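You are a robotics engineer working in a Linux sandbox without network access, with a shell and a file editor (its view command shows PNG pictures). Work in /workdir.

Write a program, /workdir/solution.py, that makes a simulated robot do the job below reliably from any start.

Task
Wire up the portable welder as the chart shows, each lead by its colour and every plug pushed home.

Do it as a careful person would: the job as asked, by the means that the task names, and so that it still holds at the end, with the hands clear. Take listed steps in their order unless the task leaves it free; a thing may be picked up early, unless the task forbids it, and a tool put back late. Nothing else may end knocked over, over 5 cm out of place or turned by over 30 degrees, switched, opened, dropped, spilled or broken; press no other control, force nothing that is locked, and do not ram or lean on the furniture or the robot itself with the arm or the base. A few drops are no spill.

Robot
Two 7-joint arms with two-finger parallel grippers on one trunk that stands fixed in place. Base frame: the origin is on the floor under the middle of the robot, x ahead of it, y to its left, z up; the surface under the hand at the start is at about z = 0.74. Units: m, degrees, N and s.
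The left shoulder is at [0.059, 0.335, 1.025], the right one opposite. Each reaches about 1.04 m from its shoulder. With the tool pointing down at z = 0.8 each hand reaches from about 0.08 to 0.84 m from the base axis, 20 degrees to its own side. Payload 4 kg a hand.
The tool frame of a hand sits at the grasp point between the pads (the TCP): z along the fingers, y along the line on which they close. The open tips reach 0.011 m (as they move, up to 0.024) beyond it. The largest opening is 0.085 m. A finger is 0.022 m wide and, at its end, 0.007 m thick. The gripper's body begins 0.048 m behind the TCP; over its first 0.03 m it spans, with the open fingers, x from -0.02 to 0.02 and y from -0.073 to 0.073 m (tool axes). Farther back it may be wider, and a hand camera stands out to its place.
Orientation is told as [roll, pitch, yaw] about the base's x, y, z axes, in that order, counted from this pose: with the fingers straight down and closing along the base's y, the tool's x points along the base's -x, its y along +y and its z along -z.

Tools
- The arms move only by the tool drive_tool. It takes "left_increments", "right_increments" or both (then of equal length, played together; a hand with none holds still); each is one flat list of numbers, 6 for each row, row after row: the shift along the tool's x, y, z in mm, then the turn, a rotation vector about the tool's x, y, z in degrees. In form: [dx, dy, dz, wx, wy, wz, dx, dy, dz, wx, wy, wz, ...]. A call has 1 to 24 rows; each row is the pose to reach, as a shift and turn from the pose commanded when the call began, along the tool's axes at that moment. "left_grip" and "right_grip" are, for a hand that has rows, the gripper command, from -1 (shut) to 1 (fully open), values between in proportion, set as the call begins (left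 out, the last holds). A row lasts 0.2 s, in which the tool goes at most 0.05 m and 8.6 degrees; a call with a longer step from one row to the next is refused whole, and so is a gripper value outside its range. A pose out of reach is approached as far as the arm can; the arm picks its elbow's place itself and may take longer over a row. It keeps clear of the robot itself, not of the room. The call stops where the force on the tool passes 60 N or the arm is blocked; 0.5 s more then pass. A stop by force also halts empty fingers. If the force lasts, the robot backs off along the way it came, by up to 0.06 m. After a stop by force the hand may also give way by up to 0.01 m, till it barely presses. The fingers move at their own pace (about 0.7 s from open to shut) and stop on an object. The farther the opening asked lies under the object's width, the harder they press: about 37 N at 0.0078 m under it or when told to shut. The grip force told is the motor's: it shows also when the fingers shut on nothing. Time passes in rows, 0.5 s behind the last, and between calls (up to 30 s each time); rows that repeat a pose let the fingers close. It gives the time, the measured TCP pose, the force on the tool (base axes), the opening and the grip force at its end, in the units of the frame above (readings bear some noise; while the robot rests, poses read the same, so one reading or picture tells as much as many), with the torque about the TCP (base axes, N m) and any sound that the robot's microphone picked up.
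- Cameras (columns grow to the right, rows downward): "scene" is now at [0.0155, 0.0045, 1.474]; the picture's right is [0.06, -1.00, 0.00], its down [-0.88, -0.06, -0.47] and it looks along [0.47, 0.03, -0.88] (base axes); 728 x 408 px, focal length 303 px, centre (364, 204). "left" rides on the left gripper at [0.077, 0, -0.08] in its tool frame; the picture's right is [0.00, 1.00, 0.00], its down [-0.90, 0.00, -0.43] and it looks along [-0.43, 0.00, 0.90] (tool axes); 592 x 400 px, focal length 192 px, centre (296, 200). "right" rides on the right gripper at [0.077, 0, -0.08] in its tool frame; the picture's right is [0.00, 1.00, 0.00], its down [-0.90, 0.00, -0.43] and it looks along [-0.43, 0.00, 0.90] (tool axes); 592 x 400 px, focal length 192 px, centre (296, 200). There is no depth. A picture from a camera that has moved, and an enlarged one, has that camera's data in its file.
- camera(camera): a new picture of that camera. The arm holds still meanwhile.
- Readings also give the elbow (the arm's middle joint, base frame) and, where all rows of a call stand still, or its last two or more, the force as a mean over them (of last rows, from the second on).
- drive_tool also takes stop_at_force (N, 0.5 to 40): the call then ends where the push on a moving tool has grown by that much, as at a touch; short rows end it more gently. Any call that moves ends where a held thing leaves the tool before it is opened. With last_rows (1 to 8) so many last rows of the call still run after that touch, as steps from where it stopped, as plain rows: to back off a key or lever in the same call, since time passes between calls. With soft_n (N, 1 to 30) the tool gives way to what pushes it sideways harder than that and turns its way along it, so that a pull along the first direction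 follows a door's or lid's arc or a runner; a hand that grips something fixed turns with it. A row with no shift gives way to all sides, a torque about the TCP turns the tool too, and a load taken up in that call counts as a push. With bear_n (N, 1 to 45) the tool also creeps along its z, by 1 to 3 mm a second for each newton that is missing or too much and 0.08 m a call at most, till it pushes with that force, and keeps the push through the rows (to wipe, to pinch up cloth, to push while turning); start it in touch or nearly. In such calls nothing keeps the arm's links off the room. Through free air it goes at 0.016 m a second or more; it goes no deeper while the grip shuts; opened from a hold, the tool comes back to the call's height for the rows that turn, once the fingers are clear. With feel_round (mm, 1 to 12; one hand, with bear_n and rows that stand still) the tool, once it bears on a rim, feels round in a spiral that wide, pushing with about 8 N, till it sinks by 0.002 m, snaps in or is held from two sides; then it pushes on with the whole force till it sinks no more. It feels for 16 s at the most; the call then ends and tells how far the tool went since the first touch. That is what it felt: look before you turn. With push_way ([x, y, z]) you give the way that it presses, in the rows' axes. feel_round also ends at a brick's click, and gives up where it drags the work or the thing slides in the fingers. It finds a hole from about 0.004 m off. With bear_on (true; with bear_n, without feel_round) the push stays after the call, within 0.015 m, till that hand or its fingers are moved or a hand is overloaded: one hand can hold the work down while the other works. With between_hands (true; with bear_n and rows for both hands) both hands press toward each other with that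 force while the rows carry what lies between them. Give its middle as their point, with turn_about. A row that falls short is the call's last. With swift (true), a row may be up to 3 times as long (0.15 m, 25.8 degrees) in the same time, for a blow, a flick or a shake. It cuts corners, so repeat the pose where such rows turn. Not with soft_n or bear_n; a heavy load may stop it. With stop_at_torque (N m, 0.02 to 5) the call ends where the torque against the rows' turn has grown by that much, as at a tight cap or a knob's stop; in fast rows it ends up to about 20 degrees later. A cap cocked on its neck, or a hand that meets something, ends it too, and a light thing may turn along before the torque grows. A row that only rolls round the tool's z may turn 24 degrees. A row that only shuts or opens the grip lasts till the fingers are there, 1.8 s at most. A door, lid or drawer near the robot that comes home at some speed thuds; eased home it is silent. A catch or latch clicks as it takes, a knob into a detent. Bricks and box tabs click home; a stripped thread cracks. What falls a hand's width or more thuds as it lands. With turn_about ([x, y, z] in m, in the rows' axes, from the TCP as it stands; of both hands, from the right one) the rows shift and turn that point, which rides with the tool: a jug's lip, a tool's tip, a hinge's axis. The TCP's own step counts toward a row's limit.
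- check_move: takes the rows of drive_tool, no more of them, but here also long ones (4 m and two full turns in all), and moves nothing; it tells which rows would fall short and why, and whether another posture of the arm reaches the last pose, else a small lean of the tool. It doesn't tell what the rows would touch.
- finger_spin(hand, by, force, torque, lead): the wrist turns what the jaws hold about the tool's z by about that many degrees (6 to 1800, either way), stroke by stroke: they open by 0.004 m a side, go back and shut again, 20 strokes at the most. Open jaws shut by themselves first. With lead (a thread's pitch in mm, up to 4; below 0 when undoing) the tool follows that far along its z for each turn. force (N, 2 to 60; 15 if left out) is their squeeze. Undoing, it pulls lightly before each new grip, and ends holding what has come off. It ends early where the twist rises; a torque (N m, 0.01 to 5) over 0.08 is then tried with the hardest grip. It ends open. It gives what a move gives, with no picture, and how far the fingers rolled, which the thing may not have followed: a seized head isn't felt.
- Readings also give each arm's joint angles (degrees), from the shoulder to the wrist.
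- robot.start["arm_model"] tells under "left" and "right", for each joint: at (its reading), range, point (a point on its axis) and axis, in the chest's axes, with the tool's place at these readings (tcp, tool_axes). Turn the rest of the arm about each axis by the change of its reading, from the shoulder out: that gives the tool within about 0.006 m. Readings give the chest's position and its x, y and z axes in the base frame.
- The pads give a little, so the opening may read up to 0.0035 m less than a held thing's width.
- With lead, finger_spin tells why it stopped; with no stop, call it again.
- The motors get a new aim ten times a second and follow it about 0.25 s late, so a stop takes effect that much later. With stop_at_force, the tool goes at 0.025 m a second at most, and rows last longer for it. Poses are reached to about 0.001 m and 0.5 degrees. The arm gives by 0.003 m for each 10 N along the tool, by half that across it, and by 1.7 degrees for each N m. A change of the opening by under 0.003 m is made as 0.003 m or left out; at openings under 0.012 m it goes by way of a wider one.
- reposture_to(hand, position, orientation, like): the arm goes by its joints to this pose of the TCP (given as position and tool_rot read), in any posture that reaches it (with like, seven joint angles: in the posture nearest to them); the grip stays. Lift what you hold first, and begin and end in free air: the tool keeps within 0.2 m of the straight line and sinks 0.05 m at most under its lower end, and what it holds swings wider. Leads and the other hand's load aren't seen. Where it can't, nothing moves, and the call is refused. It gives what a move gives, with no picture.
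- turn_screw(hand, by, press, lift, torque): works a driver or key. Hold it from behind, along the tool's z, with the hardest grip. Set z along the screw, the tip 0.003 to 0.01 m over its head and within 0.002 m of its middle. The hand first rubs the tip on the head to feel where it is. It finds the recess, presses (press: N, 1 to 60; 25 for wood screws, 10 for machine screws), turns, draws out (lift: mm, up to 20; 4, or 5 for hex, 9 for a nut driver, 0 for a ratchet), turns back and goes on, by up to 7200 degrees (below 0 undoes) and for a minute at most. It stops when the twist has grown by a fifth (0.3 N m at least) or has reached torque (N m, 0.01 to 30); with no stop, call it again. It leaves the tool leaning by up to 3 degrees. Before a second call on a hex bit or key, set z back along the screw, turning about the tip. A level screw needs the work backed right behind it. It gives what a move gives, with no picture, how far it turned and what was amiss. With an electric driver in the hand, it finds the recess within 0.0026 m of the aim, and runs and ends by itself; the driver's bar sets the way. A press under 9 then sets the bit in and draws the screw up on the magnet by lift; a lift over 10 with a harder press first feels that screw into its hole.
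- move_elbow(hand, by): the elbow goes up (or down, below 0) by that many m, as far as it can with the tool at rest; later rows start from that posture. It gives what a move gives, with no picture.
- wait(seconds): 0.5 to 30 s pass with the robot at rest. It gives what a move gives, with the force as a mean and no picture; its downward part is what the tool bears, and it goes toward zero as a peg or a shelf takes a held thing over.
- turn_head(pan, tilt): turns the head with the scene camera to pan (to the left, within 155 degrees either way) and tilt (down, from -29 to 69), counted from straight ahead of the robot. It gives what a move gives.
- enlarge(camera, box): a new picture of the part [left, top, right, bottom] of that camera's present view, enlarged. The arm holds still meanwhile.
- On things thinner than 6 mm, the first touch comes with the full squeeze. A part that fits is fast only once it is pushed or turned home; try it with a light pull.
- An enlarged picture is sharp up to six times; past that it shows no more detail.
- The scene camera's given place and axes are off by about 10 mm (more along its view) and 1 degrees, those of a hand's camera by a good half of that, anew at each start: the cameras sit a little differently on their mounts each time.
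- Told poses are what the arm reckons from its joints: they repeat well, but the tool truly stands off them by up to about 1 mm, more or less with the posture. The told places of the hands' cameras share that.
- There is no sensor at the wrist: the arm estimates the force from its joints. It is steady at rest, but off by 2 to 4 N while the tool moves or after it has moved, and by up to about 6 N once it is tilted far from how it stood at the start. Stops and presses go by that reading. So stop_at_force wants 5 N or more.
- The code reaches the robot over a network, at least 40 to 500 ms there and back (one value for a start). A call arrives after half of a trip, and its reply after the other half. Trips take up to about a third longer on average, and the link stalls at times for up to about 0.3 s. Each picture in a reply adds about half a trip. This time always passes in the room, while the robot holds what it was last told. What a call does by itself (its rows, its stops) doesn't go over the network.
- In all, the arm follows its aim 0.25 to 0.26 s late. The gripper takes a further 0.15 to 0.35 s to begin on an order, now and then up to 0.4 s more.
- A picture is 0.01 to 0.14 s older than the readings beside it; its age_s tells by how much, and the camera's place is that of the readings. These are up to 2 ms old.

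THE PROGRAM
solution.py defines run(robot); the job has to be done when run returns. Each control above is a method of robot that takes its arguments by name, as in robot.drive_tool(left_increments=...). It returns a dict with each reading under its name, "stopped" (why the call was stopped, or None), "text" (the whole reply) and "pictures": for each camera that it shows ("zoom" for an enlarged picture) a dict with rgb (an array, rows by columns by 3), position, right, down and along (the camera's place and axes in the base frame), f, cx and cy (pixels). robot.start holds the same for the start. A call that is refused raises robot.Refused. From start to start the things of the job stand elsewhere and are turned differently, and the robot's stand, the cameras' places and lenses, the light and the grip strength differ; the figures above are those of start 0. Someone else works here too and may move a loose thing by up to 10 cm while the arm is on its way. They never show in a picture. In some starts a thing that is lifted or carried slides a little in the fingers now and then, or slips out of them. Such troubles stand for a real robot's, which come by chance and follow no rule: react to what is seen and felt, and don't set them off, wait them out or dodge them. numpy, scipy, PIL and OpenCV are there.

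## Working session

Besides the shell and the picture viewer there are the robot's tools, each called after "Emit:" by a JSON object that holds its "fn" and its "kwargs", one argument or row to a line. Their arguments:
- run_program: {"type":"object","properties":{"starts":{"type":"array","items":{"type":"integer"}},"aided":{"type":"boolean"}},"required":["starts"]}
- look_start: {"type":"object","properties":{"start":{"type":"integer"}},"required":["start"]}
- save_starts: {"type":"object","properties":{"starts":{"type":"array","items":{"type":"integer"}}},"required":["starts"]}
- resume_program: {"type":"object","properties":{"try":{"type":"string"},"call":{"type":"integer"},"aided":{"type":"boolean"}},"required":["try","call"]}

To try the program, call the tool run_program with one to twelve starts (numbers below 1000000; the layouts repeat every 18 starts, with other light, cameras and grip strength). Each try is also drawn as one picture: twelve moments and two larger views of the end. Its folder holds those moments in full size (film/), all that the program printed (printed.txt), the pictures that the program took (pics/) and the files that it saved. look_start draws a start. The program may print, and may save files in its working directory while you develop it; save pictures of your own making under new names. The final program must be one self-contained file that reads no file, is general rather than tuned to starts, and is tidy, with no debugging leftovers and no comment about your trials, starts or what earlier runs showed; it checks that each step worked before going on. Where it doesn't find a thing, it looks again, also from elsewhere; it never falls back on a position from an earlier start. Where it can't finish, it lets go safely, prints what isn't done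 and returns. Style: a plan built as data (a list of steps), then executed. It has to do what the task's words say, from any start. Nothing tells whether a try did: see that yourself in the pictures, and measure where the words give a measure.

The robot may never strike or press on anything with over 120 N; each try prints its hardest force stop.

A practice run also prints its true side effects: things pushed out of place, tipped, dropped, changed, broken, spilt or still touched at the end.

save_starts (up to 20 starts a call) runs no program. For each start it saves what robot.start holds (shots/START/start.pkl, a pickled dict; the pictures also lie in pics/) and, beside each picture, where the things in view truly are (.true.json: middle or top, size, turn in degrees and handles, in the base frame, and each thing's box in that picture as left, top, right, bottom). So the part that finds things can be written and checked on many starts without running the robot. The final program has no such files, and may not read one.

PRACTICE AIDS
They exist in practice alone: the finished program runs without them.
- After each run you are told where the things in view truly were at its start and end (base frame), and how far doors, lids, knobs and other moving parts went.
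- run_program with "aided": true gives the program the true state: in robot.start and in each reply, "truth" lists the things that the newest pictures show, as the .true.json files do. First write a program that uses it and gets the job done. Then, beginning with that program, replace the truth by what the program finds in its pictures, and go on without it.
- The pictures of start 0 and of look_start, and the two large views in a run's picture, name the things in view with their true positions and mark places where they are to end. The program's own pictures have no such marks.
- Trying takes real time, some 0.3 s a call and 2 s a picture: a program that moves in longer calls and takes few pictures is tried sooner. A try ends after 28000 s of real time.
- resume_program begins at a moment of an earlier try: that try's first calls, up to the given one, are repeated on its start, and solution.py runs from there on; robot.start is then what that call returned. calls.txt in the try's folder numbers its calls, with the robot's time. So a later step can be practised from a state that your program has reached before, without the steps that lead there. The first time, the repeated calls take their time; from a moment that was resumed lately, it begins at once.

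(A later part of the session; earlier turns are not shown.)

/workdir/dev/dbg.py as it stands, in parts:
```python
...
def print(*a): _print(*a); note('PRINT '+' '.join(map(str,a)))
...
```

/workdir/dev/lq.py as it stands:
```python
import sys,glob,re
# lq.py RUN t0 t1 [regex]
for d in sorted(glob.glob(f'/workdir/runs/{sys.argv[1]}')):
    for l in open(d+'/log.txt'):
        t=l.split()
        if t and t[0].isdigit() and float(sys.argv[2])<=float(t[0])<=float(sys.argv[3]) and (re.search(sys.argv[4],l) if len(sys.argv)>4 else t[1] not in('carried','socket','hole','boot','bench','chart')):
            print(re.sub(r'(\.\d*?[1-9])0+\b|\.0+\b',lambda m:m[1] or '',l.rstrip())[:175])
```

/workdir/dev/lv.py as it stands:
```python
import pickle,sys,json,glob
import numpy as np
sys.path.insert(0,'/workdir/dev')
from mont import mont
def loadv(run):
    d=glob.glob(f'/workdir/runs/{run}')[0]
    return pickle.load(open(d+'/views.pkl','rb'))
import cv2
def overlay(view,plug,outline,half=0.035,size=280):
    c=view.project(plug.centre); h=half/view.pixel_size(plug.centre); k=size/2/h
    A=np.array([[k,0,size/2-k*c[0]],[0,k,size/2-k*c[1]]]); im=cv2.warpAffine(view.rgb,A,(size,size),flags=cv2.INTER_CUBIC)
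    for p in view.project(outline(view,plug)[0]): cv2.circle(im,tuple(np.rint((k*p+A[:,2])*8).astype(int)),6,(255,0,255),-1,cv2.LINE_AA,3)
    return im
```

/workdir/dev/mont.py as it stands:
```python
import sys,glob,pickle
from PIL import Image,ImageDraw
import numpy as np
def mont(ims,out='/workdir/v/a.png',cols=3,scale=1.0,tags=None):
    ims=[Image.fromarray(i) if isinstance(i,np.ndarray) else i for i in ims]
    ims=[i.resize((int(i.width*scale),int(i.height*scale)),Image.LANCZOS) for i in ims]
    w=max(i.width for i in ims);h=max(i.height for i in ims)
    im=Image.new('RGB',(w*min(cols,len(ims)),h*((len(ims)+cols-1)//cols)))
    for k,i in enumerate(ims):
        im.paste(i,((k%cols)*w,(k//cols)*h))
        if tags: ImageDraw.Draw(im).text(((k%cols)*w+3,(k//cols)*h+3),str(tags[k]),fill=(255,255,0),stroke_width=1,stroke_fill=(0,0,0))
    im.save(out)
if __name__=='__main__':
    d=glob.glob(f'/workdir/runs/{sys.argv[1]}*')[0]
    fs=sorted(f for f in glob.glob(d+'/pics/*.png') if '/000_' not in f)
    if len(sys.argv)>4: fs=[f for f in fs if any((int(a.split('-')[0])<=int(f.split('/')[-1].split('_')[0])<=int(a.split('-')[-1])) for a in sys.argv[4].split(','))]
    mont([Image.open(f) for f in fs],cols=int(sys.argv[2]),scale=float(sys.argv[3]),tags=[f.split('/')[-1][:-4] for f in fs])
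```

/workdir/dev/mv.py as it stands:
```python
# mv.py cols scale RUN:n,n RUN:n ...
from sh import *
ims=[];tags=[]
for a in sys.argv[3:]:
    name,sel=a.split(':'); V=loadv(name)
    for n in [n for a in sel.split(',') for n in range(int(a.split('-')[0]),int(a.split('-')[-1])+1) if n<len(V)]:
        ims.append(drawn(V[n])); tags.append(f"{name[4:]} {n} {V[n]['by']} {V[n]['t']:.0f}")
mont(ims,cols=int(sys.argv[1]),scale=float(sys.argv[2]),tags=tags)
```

Emit:
{"fn": "run_program", "kwargs": {
  "starts": [223,224,225,226,228,229,230,231,232,233,237,245]
}}

```text
start 223: the program ran to its end; ended at 683 s after 354 calls; force stops 0; side effects: none; picture: runs/071_start223/film.png
truly, at the start (base frame, m): yellow lead middle [0.337, 0.304, 0.743]; yellow plug middle [0.282, 0.192, 0.747], turned -25.0 degrees; yellow plug middle [0.32, 0.181, 0.747], turned 169.0 degrees; blue lead middle [0.347, -0.137, 0.743]; blue plug middle [0.344, -0.011, 0.747], turned -176.0 degrees; blue plug middle [0.383, -0.019, 0.747], turned -159.0 degrees; red lead middle [0.338, 0.203, 0.745]; red plug middle [0.343, 0.072, 0.747], turned -160.0 degrees; red plug middle [0.382, 0.077, 0.747], turned 6.0 degrees; green lead middle [0.318, -0.21, 0.744]; green plug middle [0.248, -0.096, 0.747], turned -153.0 degrees; green plug middle [0.274, -0.084, 0.747], turned -164.0 degrees; earth block middle [0.53, -0.243, 0.76], turned -97.0 degrees; stylus stand middle [0.471, -0.132, 0.797], turned -98.0 degrees; battery pack middle [0.524, 0.28, 0.765], turned -95.0 degrees; round tin middle [0.505, -0.395, 0.748], turned -90.0 degrees
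truly, at the end (base frame, m): yellow lead middle [0.506, 0.163, 0.872]; yellow plug middle [0.494, 0.283, 0.804], turned -37.0 degrees; yellow plug middle [0.455, 0.043, 0.826], turned -25.0 degrees; blue lead middle [0.516, 0.125, 0.845]; blue plug middle [0.457, 0.085, 0.826], turned 166.0 degrees; blue plug middle [0.426, 0.173, 0.782], turned -137.0 degrees; red lead middle [0.435, -0.02, 0.847]; red plug middle [0.442, -0.128, 0.784], turned -54.0 degrees; red plug middle [0.453, -0.041, 0.816], turned 42.0 degrees; green lead middle [0.513, -0.11, 0.821]; green plug middle [0.499, -0.24, 0.784], turned -162.0 degrees; green plug middle [0.454, 0.001, 0.816], turned -130.0 degrees; purple cloth middle [0.409, 0.519, 0.753], its own corners [[0.283, 0.609, 0.746], [0.282, 0.423, 0.748], [0.554, 0.449, 0.746], [0.547, 0.606, 0.746]], 64% lying open; pink mailer left inner wall middle [0.36, -0.498, 0.741], turned to 0.0 degrees (shut 90.0, open 0.0); wooden tray middle [0.41, 0.515, 0.749], turned -90.0 degrees; pink mailer left wall top middle [0.36, -0.53, 0.741], turned to 0.0 degrees (shut 90.0, open 0.0)
truly, parts that move: pink mailer left inner wall turns from 90 (shut) to 0 (open) degrees: 0 at the start, 0 to 0 on the way, 0 at the end; pink mailer left wall top turns from 90 (shut) to 0 (open) degrees: 0 at the start, 0 to 0 on the way, 0 at the end; pink mailer left outer wall turns from 90 (shut) to 0 (open) degrees: -0 at the start, -0 to -0 on the way, -0 at the end; pink mailer left back ear turns from 90 (shut) to 0 (open) degrees: 0 at the start, 0 to 0 on the way, 0 at the end
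Done: all plugs are home.

start 224: the program ran to its end; ended at 668 s after 350 calls; force stops 0; side effects: none; picture: runs/071_start224/film.png
truly, at the start (base frame, m): yellow lead middle [0.334, 0.228, 0.743]; yellow plug middle [0.363, 0.107, 0.747], turned 21.0 degrees; yellow plug middle [0.4, 0.123, 0.747], turned 20.0 degrees; blue lead middle [0.436, -0.24, 0.743]; blue plug middle [0.445, -0.116, 0.747], turned 173.0 degrees; blue plug middle [0.484, -0.125, 0.747], turned -150.0 degrees; red lead middle [0.477, 0.246, 0.743]; red plug middle [0.46, 0.113, 0.747], turned -169.0 degrees; red plug middle [0.5, 0.113, 0.747], turned -12.0 degrees; green lead middle [0.347, -0.18, 0.743]; green plug middle [0.359, -0.046, 0.747], turned -28.0 degrees; green plug middle [0.398, -0.056, 0.747], turned -23.0 degrees; stylus stand middle [0.58, -0.14, 0.797], turned -90.0 degrees; earth block middle [0.593, -0.253, 0.76], turned -95.0 degrees; portable welder middle [0.605, 0.018, 0.776], turned -77.0 degrees; round tin middle [0.605, -0.395, 0.748], turned -90.0 degrees
truly, at the end (base frame, m): yellow lead middle [0.604, 0.153, 0.834]; yellow plug middle [0.544, 0.269, 0.804], turned -75.0 degrees; yellow plug middle [0.579, 0.034, 0.826], turned 9.0 degrees; blue lead middle [0.56, 0.062, 0.83]; blue plug middle [0.55, 0.18, 0.782], turned -163.0 degrees; blue plug middle [0.569, 0.075, 0.826], turned -153.0 degrees; red lead middle [0.558, -0.028, 0.832]; red plug middle [0.55, -0.14, 0.784], turned -23.0 degrees; red plug middle [0.597, -0.048, 0.816], turned 32.0 degrees; green lead middle [0.603, -0.147, 0.832]; green plug middle [0.563, -0.25, 0.784], turned -162.0 degrees; green plug middle [0.588, -0.007, 0.816], turned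 -158.0 degrees; pink mailer left front ear middle [0.378, -0.571, 0.741], turned to -0.0 degrees (shut 90.0, open 0.0); pink mailer left inner wall middle [0.46, -0.498, 0.741], turned to 0.0 degrees (shut 90.0, open 0.0); pink mailer left wall top middle [0.46, -0.53, 0.741], turned to 0.0 degrees (shut 90.0, open 0.0); pink mailer left outer wall middle [0.46, -0.562, 0.741], turned to -0.0 degrees (shut 90.0, open 0.0)
truly, parts that move: pink mailer left inner wall turns from 90 (shut) to 0 (open) degrees: 0 at the start, 0 to 0 on the way, 0 at the end; pink mailer left front ear turns from 90 (shut) to 0 (open) degrees: -0 at the start, -0 to -0 on the way, -0 at the end; pink mailer left wall top turns from 90 (shut) to 0 (open) degrees: 0 at the start, 0 to 0 on the way, 0 at the end; pink mailer left outer wall turns from 90 (shut) to 0 (open) degrees: -0 at the start, -0 to -0 on the way, -0 at the end
Done: all plugs are home.

start 225: the program ran to its end; ended at 849 s after 384 calls; force stops 0; side effects: none; picture: runs/071_start225/film.png
truly, at the start (base frame, m): yellow lead middle [0.238, 0.296, 0.743]; yellow plug middle [0.272, 0.177, 0.747], turned 21.0 degrees; yellow plug middle [0.308, 0.194, 0.747], turned 20.0 degrees; blue lead middle [0.348, -0.19, 0.744]; blue plug middle [0.345, -0.062, 0.747], turned 175.0 degrees; blue plug middle [0.388, -0.075, 0.747], turned 172.0 degrees; red lead middle [0.367, 0.252, 0.743]; red plug middle [0.344, 0.12, 0.747], turned -171.0 degrees; red plug middle [0.384, 0.119, 0.747], turned -14.0 degrees; green lead middle [0.386, -0.105, 0.743]; green plug middle [0.358, 0.023, 0.747], turned -172.0 degrees; green plug middle [0.397, 0.033, 0.747], turned -171.0 degrees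; lens stand middle [0.494, 0.184, 0.795], turned -85.0 degrees; stylus stand middle [0.472, -0.13, 0.797], turned -81.0 degrees; battery pack middle [0.545, 0.286, 0.765], turned -90.0 degrees; portable welder middle [0.499, 0.027, 0.776], turned -87.0 degrees
truly, at the end (base frame, m): yellow lead middle [0.529, 0.153, 0.827]; yellow plug middle [0.515, 0.286, 0.804], turned -46.0 degrees; yellow plug middle [0.476, 0.047, 0.826], turned -23.0 degrees; blue lead middle [0.446, 0.073, 0.829]; blue plug middle [0.463, 0.181, 0.782], turned -132.0 degrees; blue plug middle [0.474, 0.089, 0.826], turned 164.0 degrees; red lead middle [0.455, -0.021, 0.828]; red plug middle [0.442, -0.135, 0.784], turned -36.0 degrees; red plug middle [0.48, -0.037, 0.816], turned 27.0 degrees; green lead middle [0.497, -0.122, 0.878]; green plug middle [0.478, 0.005, 0.816], turned -150.0 degrees; green plug middle [0.451, -0.24, 0.784], turned -128.0 degrees; purple cloth middle [0.409, 0.519, 0.753], its own corners [[0.283, 0.609, 0.746], [0.282, 0.423, 0.748], [0.553, 0.45, 0.746], [0.546, 0.606, 0.746]], 64% lying open; pink mailer left inner wall middle [0.36, -0.498, 0.741], turned to 0.0 degrees (shut 90.0, open 0.0); wooden tray middle [0.41, 0.515, 0.749], turned -90.0 degrees; pink mailer left wall top middle [0.36, -0.53, 0.741], turned to 0.0 degrees (shut 90.0, open 0.0)
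truly, parts that move: pink mailer left inner wall turns from 90 (shut) to 0 (open) degrees: 0 at the start, 0 to 0 on the way, 0 at the end; pink mailer left wall top turns from 90 (shut) to 0 (open) degrees: 0 at the start, 0 to 0 on the way, 0 at the end; pink mailer left outer wall turns from 90 (shut) to 0 (open) degrees: -0 at the start, -0 to -0 on the way, -0 at the end; pink mailer left back ear turns from 90 (shut) to 0 (open) degrees: 0 at the start, 0 to 0 on the way, 0 at the end; pink mailer left front ear turns from 90 (shut) to 0 (open) degrees: -0 at the start, -0 to -0 on the way, -0 at the end
Done: all plugs are home.

start 226: the program ran to its end; ended at 907 s after 398 calls; force stops 0; side effects: none; picture: runs/071_start226/film.png
truly, at the start (base frame, m): yellow lead middle [0.229, 0.288, 0.744]; yellow plug middle [0.237, 0.168, 0.748], turned 158.0 degrees; yellow plug middle [0.276, 0.177, 0.747], turned -155.0 degrees; blue lead middle [0.381, -0.14, 0.743]; blue plug middle [0.34, -0.023, 0.747], turned -164.0 degrees; blue plug middle [0.38, -0.016, 0.747], turned -126.0 degrees; red lead middle [0.345, 0.258, 0.743]; red plug middle [0.349, 0.125, 0.747], turned -166.0 degrees; red plug middle [0.388, 0.128, 0.747], turned 5.0 degrees; green lead middle [0.296, -0.069, 0.743]; green plug middle [0.259, 0.06, 0.747], turned -6.0 degrees; green plug middle [0.298, 0.066, 0.747], turned -2.0 degrees; stylus stand middle [0.479, -0.144, 0.797], turned -98.0 degrees; battery pack middle [0.478, 0.274, 0.765], turned -87.0 degrees; lens stand middle [0.477, 0.169, 0.795], turned -90.0 degrees; earth block middle [0.51, -0.246, 0.76], turned -97.0 degrees
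truly, at the end (base frame, m): yellow lead middle [0.458, 0.178, 0.821]; yellow plug middle [0.48, 0.035, 0.826], turned -69.0 degrees; yellow plug middle [0.448, 0.273, 0.804], turned -162.0 degrees; blue lead middle [0.426, 0.067, 0.824]; blue plug middle [0.474, 0.077, 0.826], turned 163.0 degrees; blue plug middle [0.437, 0.168, 0.782], turned 119.0 degrees; red lead middle [0.448, -0.03, 0.841]; red plug middle [0.449, -0.14, 0.784], turned -19.0 degrees; red plug middle [0.493, -0.048, 0.816], turned 19.0 degrees; green lead middle [0.522, -0.116, 0.818]; green plug middle [0.48, -0.242, 0.784], turned -136.0 degrees; green plug middle [0.486, -0.007, 0.816], turned -147.0 degrees; purple cloth middle [0.409, 0.519, 0.753], its own corners [[0.283, 0.609, 0.746], [0.282, 0.423, 0.748], [0.554, 0.449, 0.746], [0.547, 0.606, 0.746]], 64% lying open; pink mailer left inner wall middle [0.36, -0.498, 0.741], turned to 0.0 degrees (shut 90.0, open 0.0); pink mailer left wall top middle [0.36, -0.53, 0.741], turned to 0.0 degrees (shut 90.0, open 0.0); wooden tray middle [0.41, 0.515, 0.749], turned -90.0 degrees
truly, parts that move: pink mailer left inner wall turns from 90 (shut) to 0 (open) degrees: 0 at the start, 0 to 0 on the way, 0 at the end; pink mailer left wall top turns from 90 (shut) to 0 (open) degrees: 0 at the start, 0 to 0 on the way, 0 at the end; pink mailer left outer wall turns from 90 (shut) to 0 (open) degrees: -0 at the start, -0 to -0 on the way, -0 at the end; pink mailer left back ear turns from 90 (shut) to 0 (open) degrees: 0 at the start, 0 to 0 on the way, 0 at the end
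Done: all plugs are home.

start 228: the program ran to its end; ended at 735 s after 358 calls; force stops 0; side effects: none; picture: runs/071_start228/film.png
truly, at the start (base frame, m): yellow lead middle [0.41, 0.306, 0.743]; yellow plug middle [0.334, 0.201, 0.747], turned 163.0 degrees; yellow plug middle [0.366, 0.199, 0.747], turned 146.0 degrees; blue lead middle [0.371, -0.21, 0.743]; blue plug middle [0.394, -0.088, 0.747], turned 166.0 degrees; blue plug middle [0.432, -0.102, 0.747], turned -156.0 degrees; red lead middle [0.435, 0.195, 0.743]; red plug middle [0.383, 0.071, 0.747], turned 162.0 degrees; red plug middle [0.422, 0.062, 0.747], turned -149.0 degrees; green lead middle [0.324, -0.088, 0.743]; green plug middle [0.292, 0.043, 0.747], turned -9.0 degrees; green plug middle [0.332, 0.046, 0.747], turned -4.0 degrees; lens stand middle [0.536, 0.185, 0.795], turned -88.0 degrees; battery pack middle [0.534, 0.288, 0.765], turned -84.0 degrees; portable welder middle [0.524, 0.02, 0.776], turned -90.0 degrees; stylus stand middle [0.545, -0.138, 0.797], turned -98.0 degrees
truly, at the end (base frame, m): yellow lead middle [0.545, 0.162, 0.838]; yellow plug middle [0.504, 0.284, 0.804], turned -42.0 degrees; yellow plug middle [0.502, 0.041, 0.826], turned 42.0 degrees; blue lead middle [0.523, 0.157, 0.909]; blue plug middle [0.505, 0.183, 0.782], turned -131.0 degrees; blue plug middle [0.502, 0.083, 0.826], turned 158.0 degrees; red lead middle [0.576, -0.068, 0.878]; red plug middle [0.502, -0.043, 0.816], turned 27.0 degrees; red plug middle [0.515, -0.134, 0.784], turned -41.0 degrees; green lead middle [0.559, -0.123, 0.861]; green plug middle [0.49, -0.242, 0.784], turned -135.0 degrees; green plug middle [0.502, -0.001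, 0.816], turned -143.0 degrees; pink mailer left inner wall middle [0.41, -0.498, 0.741], turned to 0.0 degrees (shut 90.0, open 0.0); purple cloth middle [0.459, 0.519, 0.753], its own corners [[0.333, 0.609, 0.746], [0.332, 0.423, 0.748], [0.604, 0.449, 0.746], [0.597, 0.606, 0.746]], 64% lying open; pink mailer left wall top middle [0.41, -0.53, 0.741], turned to 0.0 degrees (shut 90.0, open 0.0); pink mailer left front ear middle [0.328, -0.571, 0.741], turned to -0.0 degrees (shut 90.0, open 0.0)
truly, parts that move: pink mailer left inner wall turns from 90 (shut) to 0 (open) degrees: 0 at the start, 0 to 0 on the way, 0 at the end; pink mailer left wall top turns from 90 (shut) to 0 (open) degrees: 0 at the start, 0 to 0 on the way, 0 at the end; pink mailer left front ear turns from 90 (shut) to 0 (open) degrees: -0 at the start, -0 to -0 on the way, -0 at the end; pink mailer left outer wall turns from 90 (shut) to 0 (open) degrees: -0 at the start, -0 to -0 on the way, -0 at the end
Done: all plugs are home.

start 229: the program ran to its end; ended at 681 s after 347 calls; force stops 0; side effects: none; picture: runs/071_start229/film.png
truly, at the start (base frame, m): yellow lead middle [0.271, 0.183, 0.742]; yellow plug middle [0.293, 0.061, 0.747], turned 19.0 degrees; yellow plug middle [0.331, 0.075, 0.747], turned 19.0 degrees; blue lead middle [0.396, -0.242, 0.743]; blue plug middle [0.414, -0.119, 0.747], turned 169.0 degrees; blue plug middle [0.452, -0.131, 0.747], turned -154.0 degrees; red lead middle [0.424, 0.194, 0.743]; red plug middle [0.386, 0.07, 0.747], turned 165.0 degrees; red plug middle [0.424, 0.057, 0.747], turned -23.0 degrees; green lead middle [0.279, -0.152, 0.742]; green plug middle [0.314, -0.022, 0.747], turned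 157.0 degrees; green plug middle [0.351, -0.038, 0.747], turned 157.0 degrees; stylus stand middle [0.541, -0.141, 0.797], turned -96.0 degrees; earth block middle [0.516, -0.245, 0.76], turned -83.0 degrees; portable welder middle [0.532, 0.019, 0.776], turned -96.0 degrees; battery pack middle [0.507, 0.286, 0.765], turned -97.0 degrees
truly, at the end (base frame, m): yellow lead middle [0.541, 0.174, 0.858]; yellow plug middle [0.477, 0.289, 0.804], turned -42.0 degrees; yellow plug middle [0.512, 0.042, 0.826], turned -24.0 degrees; blue lead middle [0.508, 0.06, 0.851]; blue plug middle [0.521, 0.17, 0.782], turned -153.0 degrees; blue plug middle [0.516, 0.084, 0.826], turned 155.0 degrees; red lead middle [0.472, -0.037, 0.831]; red plug middle [0.511, -0.138, 0.784], turned -6.0 degrees; red plug middle [0.504, -0.042, 0.816], turned 40.0 degrees; green lead middle [0.557, -0.123, 0.841]; green plug middle [0.486, -0.248, 0.784], turned -177.0 degrees; green plug middle [0.508, 0.0, 0.816], turned -142.0 degrees; pink mailer left inner wall middle [0.41, -0.498, 0.741], turned to 0.0 degrees (shut 90.0, open 0.0); purple cloth middle [0.459, 0.519, 0.753], its own corners [[0.333, 0.609, 0.746], [0.332, 0.423, 0.748], [0.604, 0.449, 0.746], [0.597, 0.606, 0.746]], 64% lying open; pink mailer left wall top middle [0.41, -0.53, 0.741], turned to 0.0 degrees (shut 90.0, open 0.0); pink mailer left front ear middle [0.328, -0.571, 0.741], turned to -0.0 degrees (shut 90.0, open 0.0)
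truly, parts that move: pink mailer left inner wall turns from 90 (shut) to 0 (open) degrees: 0 at the start, 0 to 0 on the way, 0 at the end; pink mailer left wall top turns from 90 (shut) to 0 (open) degrees: 0 at the start, 0 to 0 on the way, 0 at the end; pink mailer left front ear turns from 90 (shut) to 0 (open) degrees: -0 at the start, -0 to -0 on the way, -0 at the end; pink mailer left outer wall turns from 90 (shut) to 0 (open) degrees: -0 at the start, -0 to -0 on the way, -0 at the end
Done: all plugs are home.

start 230: the program ran to its end; ended at 725 s after 369 calls; force stops 0; side effects: none; picture: runs/071_start230/film.png
truly, at the start (base frame, m): yellow lead middle [0.273, 0.173, 0.742]; yellow plug middle [0.298, 0.051, 0.747], turned 21.0 degrees; yellow plug middle [0.335, 0.065, 0.747], turned 21.0 degrees; blue lead middle [0.424, -0.267, 0.743]; blue plug middle [0.405, -0.146, 0.747], turned -174.0 degrees; blue plug middle [0.445, -0.143, 0.747], turned -166.0 degrees; red lead middle [0.356, 0.091, 0.743]; red plug middle [0.352, -0.041, 0.747], turned -141.0 degrees; red plug middle [0.385, -0.019, 0.747], turned 28.0 degrees; green lead middle [0.341, -0.266, 0.743]; green plug middle [0.293, -0.14, 0.747], turned -4.0 degrees; green plug middle [0.332, -0.131, 0.747], turned 2.0 degrees; earth block middle [0.511, -0.341, 0.76], turned -90.0 degrees; stylus stand middle [0.539, -0.239, 0.797], turned -87.0 degrees; round tin middle [0.555, -0.495, 0.748], turned -90.0 degrees; wiring chart middle [0.745, -0.207, 0.873], turned -84.0 degrees
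truly, at the end (base frame, m): yellow lead middle [0.503, 0.092, 0.818]; yellow plug middle [0.505, 0.195, 0.804], turned 11.0 degrees; yellow plug middle [0.512, -0.054, 0.826], turned 83.0 degrees; blue lead middle [0.581, 0.022, 0.851]; blue plug middle [0.511, -0.013, 0.827], turned -157.0 degrees; blue plug middle [0.505, 0.076, 0.782], turned -146.0 degrees; red lead middle [0.579, -0.192, 0.865]; red plug middle [0.509, -0.24, 0.784], turned -30.0 degrees; red plug middle [0.513, -0.138, 0.816], turned 11.0 degrees; green lead middle [0.556, -0.221, 0.845]; green plug middle [0.48, -0.34, 0.784], turned 163.0 degrees; green plug middle [0.513, -0.096, 0.816], turned -171.0 degrees; purple cloth middle [0.459, 0.419, 0.753], its own corners [[0.333, 0.509, 0.746], [0.332, 0.323, 0.748], [0.603, 0.35, 0.746], [0.596, 0.506, 0.746]], 64% lying open; pink mailer left inner wall middle [0.41, -0.598, 0.741], turned to 0.0 degrees (shut 90.0, open 0.0); wooden tray middle [0.46, 0.415, 0.749], turned -90.0 degrees; pink mailer left wall top middle [0.41, -0.63, 0.741], turned to 0.0 degrees (shut 90.0, open 0.0)
truly, parts that move: pink mailer left inner wall turns from 90 (shut) to 0 (open) degrees: 0 at the start, 0 to 0 on the way, 0 at the end; pink mailer left wall top turns from 90 (shut) to 0 (open) degrees: 0 at the start, 0 to 0 on the way, 0 at the end; pink mailer left outer wall turns from 90 (shut) to 0 (open) degrees: -0 at the start, -0 to -0 on the way, -0 at the end; pink mailer left front ear turns from 90 (shut) to 0 (open) degrees: -0 at the start, -0 to -0 on the way, -0 at the end
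Done: all plugs are home.

start 231: the program ran to its end; ended at 804 s after 361 calls; force stops 0; side effects: none; picture: runs/071_start231/film.png
truly, at the start (base frame, m): yellow lead middle [0.283, 0.152, 0.743]; yellow plug middle [0.258, 0.031, 0.747], turned -172.0 degrees; yellow plug middle [0.298, 0.029, 0.747], turned -170.0 degrees; blue lead middle [0.38, -0.288, 0.743]; blue plug middle [0.347, -0.169, 0.747], turned -167.0 degrees; blue plug middle [0.386, -0.164, 0.747], turned -130.0 degrees; red lead middle [0.38, 0.132, 0.743]; red plug middle [0.34, 0.01, 0.747], turned 164.0 degrees; red plug middle [0.377, -0.004, 0.747], turned -25.0 degrees; green lead middle [0.258, -0.28, 0.743]; green plug middle [0.24, -0.147, 0.747], turned -15.0 degrees; green plug middle [0.28, -0.147, 0.747], turned -10.0 degrees; lens stand middle [0.457, 0.121, 0.795], turned -88.0 degrees; battery pack middle [0.53, 0.23, 0.765], turned -100.0 degrees; stylus stand middle [0.475, -0.185, 0.797], turned -92.0 degrees; earth block middle [0.501, -0.291, 0.76], turned -97.0 degrees
truly, at the end (base frame, m): yellow lead middle [0.505, 0.097, 0.825]; yellow plug middle [0.5, 0.235, 0.804], turned -37.0 degrees; yellow plug middle [0.457, -0.011, 0.826], turned -31.0 degrees; blue lead middle [0.433, 0.007, 0.828]; blue plug middle [0.426, 0.12, 0.782], turned -161.0 degrees; blue plug middle [0.455, 0.031, 0.826], turned 151.0 degrees; red lead middle [0.43, -0.08, 0.825]; red plug middle [0.445, -0.184, 0.784], turned -34.0 degrees; red plug middle [0.46, -0.095, 0.816], turned 20.0 degrees; green lead middle [0.489, -0.202, 0.823]; green plug middle [0.472, -0.287, 0.784], turned -171.0 degrees; green plug middle [0.459, -0.053, 0.816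], turned -154.0 degrees; purple cloth middle [0.409, 0.469, 0.753], its own corners [[0.283, 0.559, 0.746], [0.282, 0.373, 0.748], [0.553, 0.4, 0.746], [0.546, 0.556, 0.746]], 64% lying open; wooden tray middle [0.41, 0.465, 0.749], turned -90.0 degrees; pink mailer left inner wall middle [0.36, -0.548, 0.741], turned to 0.0 degrees (shut 90.0, open 0.0); pink mailer left wall top middle [0.36, -0.58, 0.741], turned to 0.0 degrees (shut 90.0, open 0.0)
truly, parts that move: pink mailer left inner wall turns from 90 (shut) to 0 (open) degrees: 0 at the start, 0 to 0 on the way, 0 at the end; pink mailer left wall top turns from 90 (shut) to 0 (open) degrees: 0 at the start, 0 to 0 on the way, 0 at the end; pink mailer left outer wall turns from 90 (shut) to 0 (open) degrees: -0 at the start, -0 to -0 on the way, -0 at the end
Done: all plugs are home.

start 232: the program ran to its end; ended at 702 s after 346 calls; force stops 0; side effects: none; picture: runs/071_start232/film.png
truly, at the start (base frame, m): yellow lead middle [0.395, 0.331, 0.743]; yellow plug middle [0.388, 0.207, 0.747], turned -163.0 degrees; yellow plug middle [0.428, 0.211, 0.747], turned -161.0 degrees; blue lead middle [0.496, -0.192, 0.743]; blue plug middle [0.448, -0.077, 0.747], turned -160.0 degrees; blue plug middle [0.487, -0.068, 0.747], turned -123.0 degrees; red lead middle [0.485, 0.197, 0.743]; red plug middle [0.443, 0.069, 0.747], turned -179.0 degrees; red plug middle [0.482, 0.062, 0.747], turned -22.0 degrees; green lead middle [0.383, -0.201, 0.743]; green plug middle [0.35, -0.071, 0.747], turned -9.0 degrees; green plug middle [0.39, -0.067, 0.747], turned -4.0 degrees; stylus stand middle [0.593, -0.097, 0.797], turned -92.0 degrees; earth block middle [0.589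, -0.204, 0.76], turned -93.0 degrees; battery pack middle [0.603, 0.331, 0.765], turned -90.0 degrees; lens stand middle [0.584, 0.236, 0.795], turned -89.0 degrees
truly, at the end (base frame, m): yellow lead middle [0.613, 0.219, 0.871]; yellow plug middle [0.571, 0.088, 0.826], turned 33.0 degrees; yellow plug middle [0.574, 0.332, 0.805], turned 112.0 degrees; blue lead middle [0.613, 0.203, 0.885]; blue plug middle [0.553, 0.235, 0.782], turned -141.0 degrees; blue plug middle [0.563, 0.129, 0.826], turned -167.0 degrees; red lead middle [0.538, -0.043, 0.908]; red plug middle [0.563, -0.095, 0.784], turned -70.0 degrees; red plug middle [0.586, 0.005, 0.816], turned 33.0 degrees; green lead middle [0.625, -0.078, 0.844]; green plug middle [0.559, -0.202, 0.784], turned -162.0 degrees; green plug middle [0.578, 0.046, 0.816], turned -169.0 degrees; pink mailer left front ear middle [0.379, -0.521, 0.741], turned to -0.0 degrees (shut 90.0, open 0.0); pink mailer left outer wall middle [0.46, -0.512, 0.741], turned to -0.0 degrees (shut 90.0, open 0.0); pink mailer left wall top middle [0.46, -0.48, 0.741], turned to 0.0 degrees (shut 90.0, open 0.0); pink mailer left inner wall middle [0.46, -0.448, 0.741], turned to 0.0 degrees (shut 90.0, open 0.0)
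truly, parts that move: pink mailer left inner wall turns from 90 (shut) to 0 (open) degrees: 0 at the start, 0 to 0 on the way, 0 at the end; pink mailer left wall top turns from 90 (shut) to 0 (open) degrees: 0 at the start, 0 to 0 on the way, 0 at the end; pink mailer left front ear turns from 90 (shut) to 0 (open) degrees: -0 at the start, -0 to -0 on the way, -0 at the end; pink mailer left outer wall turns from 90 (shut) to 0 (open) degrees: -0 at the start, -0 to -0 on the way, -0 at the end
Done: all plugs are home.

start 233: the program ran to its end; ended at 735 s after 343 calls; force stops 0; side effects: none; picture: runs/071_start233/film.png
truly, at the start (base frame, m): yellow lead middle [0.294, 0.28, 0.743]; yellow plug middle [0.256, 0.169, 0.747], turned 162.0 degrees; yellow plug middle [0.292, 0.153, 0.747], turned 167.0 degrees; blue lead middle [0.363, -0.103, 0.743]; blue plug middle [0.343, 0.019, 0.747], turned -173.0 degrees; blue plug middle [0.383, 0.019, 0.747], turned -135.0 degrees; red lead middle [0.341, 0.369, 0.743]; red plug middle [0.335, 0.235, 0.747], turned -165.0 degrees; red plug middle [0.374, 0.239, 0.747], turned -7.0 degrees; green lead middle [0.295, -0.14, 0.743]; green plug middle [0.267, -0.009, 0.747], turned -10.0 degrees; green plug middle [0.307, -0.006, 0.747], turned -6.0 degrees; stylus stand middle [0.479, -0.042, 0.797], turned -86.0 degrees; battery pack middle [0.46, 0.382, 0.765], turned -75.0 degrees; lens stand middle [0.471, 0.274, 0.795], turned -89.0 degrees; earth block middle [0.515, -0.151, 0.76], turned -102.0 degrees
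truly, at the end (base frame, m): yellow lead middle [0.481, 0.282, 0.835]; yellow plug middle [0.431, 0.375, 0.805], turned 5.0 degrees; yellow plug middle [0.463, 0.137, 0.826], turned 11.0 degrees; blue lead middle [0.473, 0.166, 0.86]; blue plug middle [0.44, 0.273, 0.782], turned -138.0 degrees; blue plug middle [0.46, 0.179, 0.826], turned -178.0 degrees; red lead middle [0.446, 0.071, 0.831]; red plug middle [0.449, -0.044, 0.784], turned -3.0 degrees; red plug middle [0.471, 0.053, 0.816], turned 36.0 degrees; green lead middle [0.489, -0.042, 0.824]; green plug middle [0.467, 0.095, 0.816], turned -50.0 degrees; green plug middle [0.485, -0.145, 0.784], turned 166.0 degrees; pink mailer left outer wall middle [0.36, -0.462, 0.741], turned to -0.0 degrees (shut 90.0, open 0.0); pink mailer left wall top middle [0.36, -0.43, 0.741], turned to 0.0 degrees (shut 90.0, open 0.0); pink mailer middle [0.36, -0.58, 0.741], turned -90.0 degrees; pink mailer left front ear middle [0.279, -0.471, 0.741], turned to -0.0 degrees (shut 90.0, open 0.0)
truly, parts that move: pink mailer left inner wall turns from 90 (shut) to 0 (open) degrees: 0 at the start, 0 to 0 on the way, 0 at the end; pink mailer left outer wall turns from 90 (shut) to 0 (open) degrees: -0 at the start, -0 to -0 on the way, -0 at the end; pink mailer left wall top turns from 90 (shut) to 0 (open) degrees: 0 at the start, 0 to 0 on the way, 0 at the end; pink mailer left front ear turns from 90 (shut) to 0 (open) degrees: -0 at the start, -0 to -0 on the way, -0 at the end; pink mailer left back ear turns from 90 (shut) to 0 (open) degrees: 0 at the start, 0 to 0 on the way, 0 at the end
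Done: all plugs are home.

start 237: the program ran to its end; ended at 654 s after 347 calls; force stops 0; side effects: none; picture: runs/071_start237/film.png
truly, at the start (base frame, m): yellow lead middle [0.387, 0.176, 0.743]; yellow plug middle [0.385, 0.052, 0.747], turned -161.0 degrees; yellow plug middle [0.424, 0.057, 0.747], turned -159.0 degrees; blue lead middle [0.45, -0.218, 0.743]; blue plug middle [0.437, -0.094, 0.747], turned -177.0 degrees; blue plug middle [0.477, -0.096, 0.747], turned -139.0 degrees; red lead middle [0.465, 0.112, 0.743]; red plug middle [0.445, -0.021, 0.747], turned -172.0 degrees; red plug middle [0.485, -0.021, 0.747], turned -10.0 degrees; green lead middle [0.3, -0.24, 0.73]; green plug middle [0.342, -0.114, 0.747], turned 150.0 degrees; green plug middle [0.377, -0.134, 0.747], turned 149.0 degrees; earth block middle [0.58, -0.347, 0.76], turned -89.0 degrees; stylus stand middle [0.627, -0.248, 0.797], turned -96.0 degrees; round tin middle [0.605, -0.495, 0.748], turned -90.0 degrees; lens stand middle [0.581, 0.08, 0.795], turned -90.0 degrees
truly, at the end (base frame, m): yellow lead middle [0.556, 0.08, 0.822]; yellow plug middle [0.56, 0.171, 0.804], turned 2.0 degrees; yellow plug middle [0.583, -0.064, 0.826], turned 175.0 degrees; blue lead middle [0.617, 0.054, 0.882]; blue plug middle [0.55, 0.08, 0.782], turned -144.0 degrees; blue plug middle [0.573, -0.023, 0.826], turned -154.0 degrees; red lead middle [0.588, -0.211, 0.92]; red plug middle [0.597, -0.245, 0.784], turned -60.0 degrees; red plug middle [0.6, -0.147, 0.816], turned 22.0 degrees; green lead middle [0.619, -0.237, 0.842]; green plug middle [0.55, -0.347, 0.784], turned 179.0 degrees; green plug middle [0.592, -0.106, 0.816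], turned -107.0 degrees; pink mailer left inner wall middle [0.46, -0.598, 0.741], turned to 0.0 degrees (shut 90.0, open 0.0); purple cloth middle [0.509, 0.419, 0.753], its own corners [[0.383, 0.509, 0.746], [0.382, 0.323, 0.748], [0.653, 0.35, 0.746], [0.646, 0.506, 0.746]], 64% lying open; pink mailer left wall top middle [0.46, -0.63, 0.741], turned to 0.0 degrees (shut 90.0, open 0.0); wooden tray middle [0.51, 0.415, 0.749], turned -90.0 degrees
truly, parts that move: pink mailer left inner wall turns from 90 (shut) to 0 (open) degrees: 0 at the start, 0 to 0 on the way, 0 at the end; pink mailer left wall top turns from 90 (shut) to 0 (open) degrees: 0 at the start, 0 to 0 on the way, 0 at the end; pink mailer left front ear turns from 90 (shut) to 0 (open) degrees: -0 at the start, -0 to -0 on the way, -0 at the end; pink mailer left outer wall turns from 90 (shut) to 0 (open) degrees: -0 at the start, -0 to -0 on the way, -0 at the end
Done: all plugs are home.

start 245: the program ran to its end; ended at 777 s after 362 calls; force stops 0; side effects: none; picture: runs/071_start245/film.png
truly, at the start (base frame, m): yellow lead middle [0.249, 0.169, 0.743]; yellow plug middle [0.243, 0.045, 0.747], turned -164.0 degrees; yellow plug middle [0.281, 0.049, 0.747], turned -60.0 degrees; blue lead middle [0.407, -0.223, 0.743]; blue plug middle [0.344, -0.116, 0.747], turned -107.0 degrees; blue plug middle [0.381, -0.102, 0.747], turned -142.0 degrees; red lead middle [0.33, 0.225, 0.743]; red plug middle [0.341, 0.096, 0.747], turned -148.0 degrees; red plug middle [0.383, 0.096, 0.747], turned -41.0 degrees; green lead middle [0.309, -0.135, 0.743]; green plug middle [0.348, -0.022, 0.747], turned -13.0 degrees; green plug middle [0.388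, -0.026, 0.747], turned -101.0 degrees; stylus stand middle [0.475, -0.144, 0.797], turned -88.0 degrees; battery pack middle [0.468, 0.281, 0.765], turned -78.0 degrees; earth block middle [0.534, -0.252, 0.76], turned -106.0 degrees; lens stand middle [0.478, 0.173, 0.795], turned -93.0 degrees
truly, at the end (base frame, m): yellow lead middle [0.499, 0.15, 0.829]; yellow plug middle [0.439, 0.275, 0.804], turned -19.0 degrees; yellow plug middle [0.467, 0.037, 0.826], turned -32.0 degrees; blue lead middle [0.44, 0.062, 0.824]; blue plug middle [0.447, 0.174, 0.782], turned -150.0 degrees; blue plug middle [0.465, 0.079, 0.826], turned 169.0 degrees; red lead middle [0.448, -0.032, 0.824]; red plug middle [0.445, -0.145, 0.784], turned -45.0 degrees; red plug middle [0.472, -0.047, 0.816], turned 29.0 degrees; green lead middle [0.484, -0.152, 0.82]; green plug middle [0.505, -0.244, 0.784], turned -157.0 degrees; green plug middle [0.47, -0.005, 0.816], turned -152.0 degrees; purple cloth middle [0.409, 0.519, 0.753], its own corners [[0.283, 0.609, 0.746], [0.282, 0.423, 0.748], [0.553, 0.45, 0.746], [0.546, 0.606, 0.746]], 64% lying open; pink mailer left inner wall middle [0.36, -0.498, 0.741], turned to 0.0 degrees (shut 90.0, open 0.0); pink mailer left wall top middle [0.36, -0.53, 0.741], turned to 0.0 degrees (shut 90.0, open 0.0); wooden tray middle [0.41, 0.515, 0.749], turned -90.0 degrees
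truly, parts that move: pink mailer left inner wall turns from 90 (shut) to 0 (open) degrees: 0 at the start, 0 to 0 on the way, 0 at the end; pink mailer left wall top turns from 90 (shut) to 0 (open) degrees: 0 at the start, 0 to 0 on the way, 0 at the end; pink mailer left outer wall turns from 90 (shut) to 0 (open) degrees: -0 at the start, -0 to -0 on the way, -0 at the end; pink mailer left front ear turns from 90 (shut) to 0 (open) degrees: -0 at the start, -0 to -0 on the way, -0 at the end
Done: all plugs are home.
```

```bash
cd /workdir/runs; grep -H "PRINT\| moved [a-z]* by\|tug\|proud s\|no snap\|adopted\| out \|nohole\|socket=None" 071_*/log.txt | grep -v "Done" | cut -c5-150
```

```text
start223/log.txt:220 route arm=right socket=None style=[60 0.000 0.038 40] s=0.000 at=[0.383 -0.019 0.748] gcost=2.9 cost=3.9 tried=1
start225/log.txt:426 route arm=left socket=None style=[90 8.0 0.030 0.000] s=0.000 at=[0.387 -0.075 0.748] gcost=2.3 cost=3.4 tried=1
start225/log.txt:650 route arm=right socket=None style=[70 -8.0 0.022 0.000] s=0.000 at=[0.395 0.023 0.748] gcost=2.8 cost=3.8 tried=1
start226/log.txt:622 moved battery by=[-2.0 6.8 0.000] yaw=-3.0
start226/log.txt:706 moved battery by=[1.5 -6.8 0.000] yaw=5.0
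start226/log.txt:718 route arm=right socket=None style=[70 0.000 0.030 0.000] s=0.000 at=[0.394 0.031 0.748] gcost=0.320 cost=1.0 tried=1
start226/log.txt:813 nohole #94 
start226/log.txt:837 no snap depth=6.9 lean=0.256
start226/log.txt:847 moved lens by=[-9.1 -1.2 0.000]
start228/log.txt:559 route arm=left socket=None style=[60 0.000 0.034 -25.0] s=0.000 at=[0.424 0.071 0.748] gcost=2.4 cost=3.3 tried=1
start230/log.txt:524 route arm=left socket=None style=[60 0.000 0.038 -40] s=0.000 at=[0.445 -0.142 0.747] gcost=2.6 cost=3.9 tried=1
start231/log.txt:606 route arm=left socket=None style=[50 0.000 0.030 0.000] s=0.000 at=[0.382 0.006 0.746] gcost=1.7 cost=2.8 tried=1
start245/log.txt:563 route arm=left socket=None style=[60 0.000 0.024 25.0] s=0.042 at=[0.382 -0.152 0.745] gcost=4.8 cost=5.4 tried=1
```

```bash
cd /workdir/dev; python3 lq.py 071_start226 700 910 | cut -c1-190; python3 - <<'E'
from lv import *
V=loadv('071_start226')
print([(i,v['by'],round(v['t'])) for i,v in enumerate(V) if 700<v['t']<935])
E
```

```text
706 moved battery by=[1.5 -6.8 0] yaw=5
706 plugs blue p0=[0.394 0.031 0.748 -0.751 0.661 0.004 0.057]
718 route arm=right socket=None style=[70 0 0.03 0] s=0 at=[0.394 0.031 0.748] gcost=0.32 cost=1 tried=1
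721 pinch #83 goal=[0.343 0.038 0.77]
726 touch short=[0.726 0.199 -0.89] F=[1.6 -0.2 2.7] stopped=False
730 grip style=(70, 0, 0.03, 0) width=13.9 force=40
736 fetched width=13.9 F=[-1.9 2.4 -1]
753 plugs blue p0=[0.348 0.035 0.748 -0.873 0.485 -0.045 0.102]
763 route arm=right socket=('lens', 0) style=[78 0 0.03 0] s=0 at=[0.348 0.035 0.748] gcost=0 cost=2.3 tried=1
766 close #87 moved=[0.143 -0.177 -0.084] way=[-0.875 0.482 -0.044] shares=[1 0.98 0.878 0.939] ahead=1 reverse=0.467
771 touch short=[0.453 -0.135 -1.1] F=[0.7 -0.4 4.2] stopped=False
775 grip style=(78, 0, 0.03, 0) width=13.5 force=40
792 lifted z=1.2 F=[-0.8 1.9 -0.9]
792 held #88 at=[-4.2 0.054 19.8] by=[0.84 0.054 0.56] slant=79 wy=0 support=0.638
807 held #89 at=[-3.5 0.031 19.2] by=[0.672 -0.023 -0.634] slant=78 wy=-0 support=0.537
813 nohole #94
813 held #95 at=[-3.8 0.053 19.5] by=[-0.282 0.022 0.285] slant=79 wy=-0 support=0.604
818 step z=-2.4 F=[-0.2 0.7 0.7]
820 step z=-1.5 F=[-1.6 -1.4 3.5]
822 step z=-1.5 F=[-1.3 -0.8 4.6]
823 step z=-0.9 F=[-2 -2.1 8]
824 step z=-1.1 F=[-2.9 -2.4 9.6]
826 step z=-0.501 F=[-2.1 -3.1 11.8]
828 step z=-1 F=[-2.7 -4.4 15.5]
829 step z=-0.5 F=[-1.1 -3 17.5]
831 step z=-1.2 F=[-1.2 -3.4 18.5]
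832 step z=-0.5 F=[-1.9 -3 21]
834 step z=-0.3 F=[-1 -3.3 23.7]
835 step z=-0.2 F=[-2 -4.6 28]
835 straight steps=12 given=18.4 F=[-2 -4.6 28] heard=[]
837 held #96 at=[-4 0.021 19.8] by=[-0.186 -0.032 0.289] slant=79 wy=0.004 support=0.575
837 no snap depth=6.9 lean=0.256
841 held #97 at=[-4.2 0.011 19.9] by=[-0.655 -0.02 0.696] slant=80 wy=0.004 support=0.586
847 held #98 at=[-3.9 0.01 19.6] by=[0.25 -0.001 -0.237] slant=79 wy=0.004 support=0.551
847 moved lens by=[-9.1 -1.2 0]
847 held #103 at=[-3.4 0.04 19.2] by=[0.506 0.029 -0.465] slant=79 wy=0.005 support=0.544
856 held #104 at=[-3.9 0.004 19.7] by=[-0.465 -0.036 0.485] slant=79 wy=0.004 support=0.526
861 held #107 at=[-3.9 0.025 19.6] by=[-0.004 0.021 -0.088] slant=80 wy=0.003 support=0.577
866 step z=-2.1 F=[-0.3 0.5 0.1]
868 step z=-2.2 F=[-0.7 -0.1 1.5]
869 step z=-0.8 F=[-1.3 -0.6 3.4]
871 step z=-0.5 F=[-1.3 -1.1 6.5]
872 step z=-1.4 F=[-1.3 -1.8 7.4]
874 step z=-0.801 F=[-0.1 -2 9.6]
875 step z=-0.8 F=[-0.2 -1 12]
877 step z=-4.1 F=[0.3 -1.2 10.4]
877 straight steps=8 given=7.3 F=[0.3 -1.2 10.4] heard=['snap']
887 press n=34 heard=['snap'] went=[0.082 0.305 -1.7] F=[-2.7 -4.9 34] st=
889 press n=2 heard=['snap'] went=[-0.892 -1.6 0.698] F=[1.4 0.8 1.8] st=
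889 seated top=4.8 sprang=0.698 width=6.3
905 PRINT Done: all plugs are home.
[(80, 'survey', 706), (81, 'survey', 706), (82, 'survey', 706), (83, 'fetch', 721), (84, 'survey', 753), (85, 'survey', 753), (86, 'survey', 753), (87, 'look_closely', 766), (88, 'look_in_hand', 792), (89, 'look_in_hand', 807), (90, 'find_socket', 807), (91, 'find_socket', 807), (92, 'find_socket', 807), (93, 'find_socket', 807), (94, 'find_socket', 813), (95, 'look_in_hand', 813), (96, 'look_in_hand', 837), (97, 'look_in_hand', 841), (98, 'look_in_hand', 847), (99, 'find_socket', 847), (100, 'find_socket', 847), (101, 'find_socket', 847), (102, 'find_socket', 847), (103, 'look_in_hand', 847), (104, 'look_in_hand', 856), (105, 'find_socket', 856), (106, 'find_socket', 861), (107, 'look_in_hand', 861), (108, 'survey', 905), (109, 'survey', 905), (110, 'survey', 905)]
```

```bash
cd /workdir/dev; python3 mv.py 3 0.8 071_start226:84,90,91,92,93,94; sed -n '/^def find_again/,/^def has_come_out/p' p2b.py
```

```text
def find_again(views, bench, device):
    """Look for the device by its sockets and the plugs in them. Tells whether it has moved, and notes where to."""
    sockets = [socket for socket in bench.sockets if socket[0] == device]
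    known = np.array([bench.sockets[socket] for socket in sockets])
    yaws = rad(np.arange(-40, 40.1, 0.5)) if len(sockets) > 1 else np.zeros(1)
    for reach in (0.008, 0.13):
        signs = [signs_of(views, bench, socket, reach) for socket in sockets]
        tried = [known[None]] + [sign[:3] + (known - known[i]) @ turn(-yaws[:, None] * UP) for i in range(len(sockets)) for sign in signs[i]]
        tried = np.concatenate(tried)
        support = np.stack([(np.minimum(rows[:, 3], 2) * np.exp(-(cdist(tried[:, i], rows[:, :3]) / 0.004) ** 2)).max(1, initial=0)
                            for i, rows in enumerate(signs)], 1)
        moved = np.linalg.norm(tried - known, axis=2).max(1)
        best = np.argmax(np.sqrt(support).sum(1) - 2 * moved)
        if support[best].min() > 0.5:
            break
    by_plugs = any(socket in bench.filled for socket in sockets)
    needed = (1.3 if by_plugs or moved[best] > 0.012 else 0.7) * np.sqrt(len(sockets))
    if moved[best] < (0.004 if by_plugs else 0.002) or support[best].sum() < needed:
        return False
    bench.sockets.update(zip(sockets, tried[best]))
    bench.yaws[device] = row_yaw(tried[best]) if len(sockets) > 1 else device_yaw(views, device, tried[best, 0], bench.yaws[device])
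    return True


def shows_hole(view, place):
    """Whether the socket is plainly empty: a dark hole in a washer that is clear all round."""
    centre, circle = ring_centre(view, place), np.array([level(bearing) for bearing in BEARINGS])
    if centre is None:
        return False
    hole, washer = (view.read(view.project(centre + radius * circle)) for radius in (0.001, 0.0075))
    dim, middling, bright = np.percentile(washer.min(-1), (20, 50, 80))
    return hole.max(-1).mean() < 0.6 * middling and dim > 0.66 * bright


def has_come_out(views, bench, socket):
```

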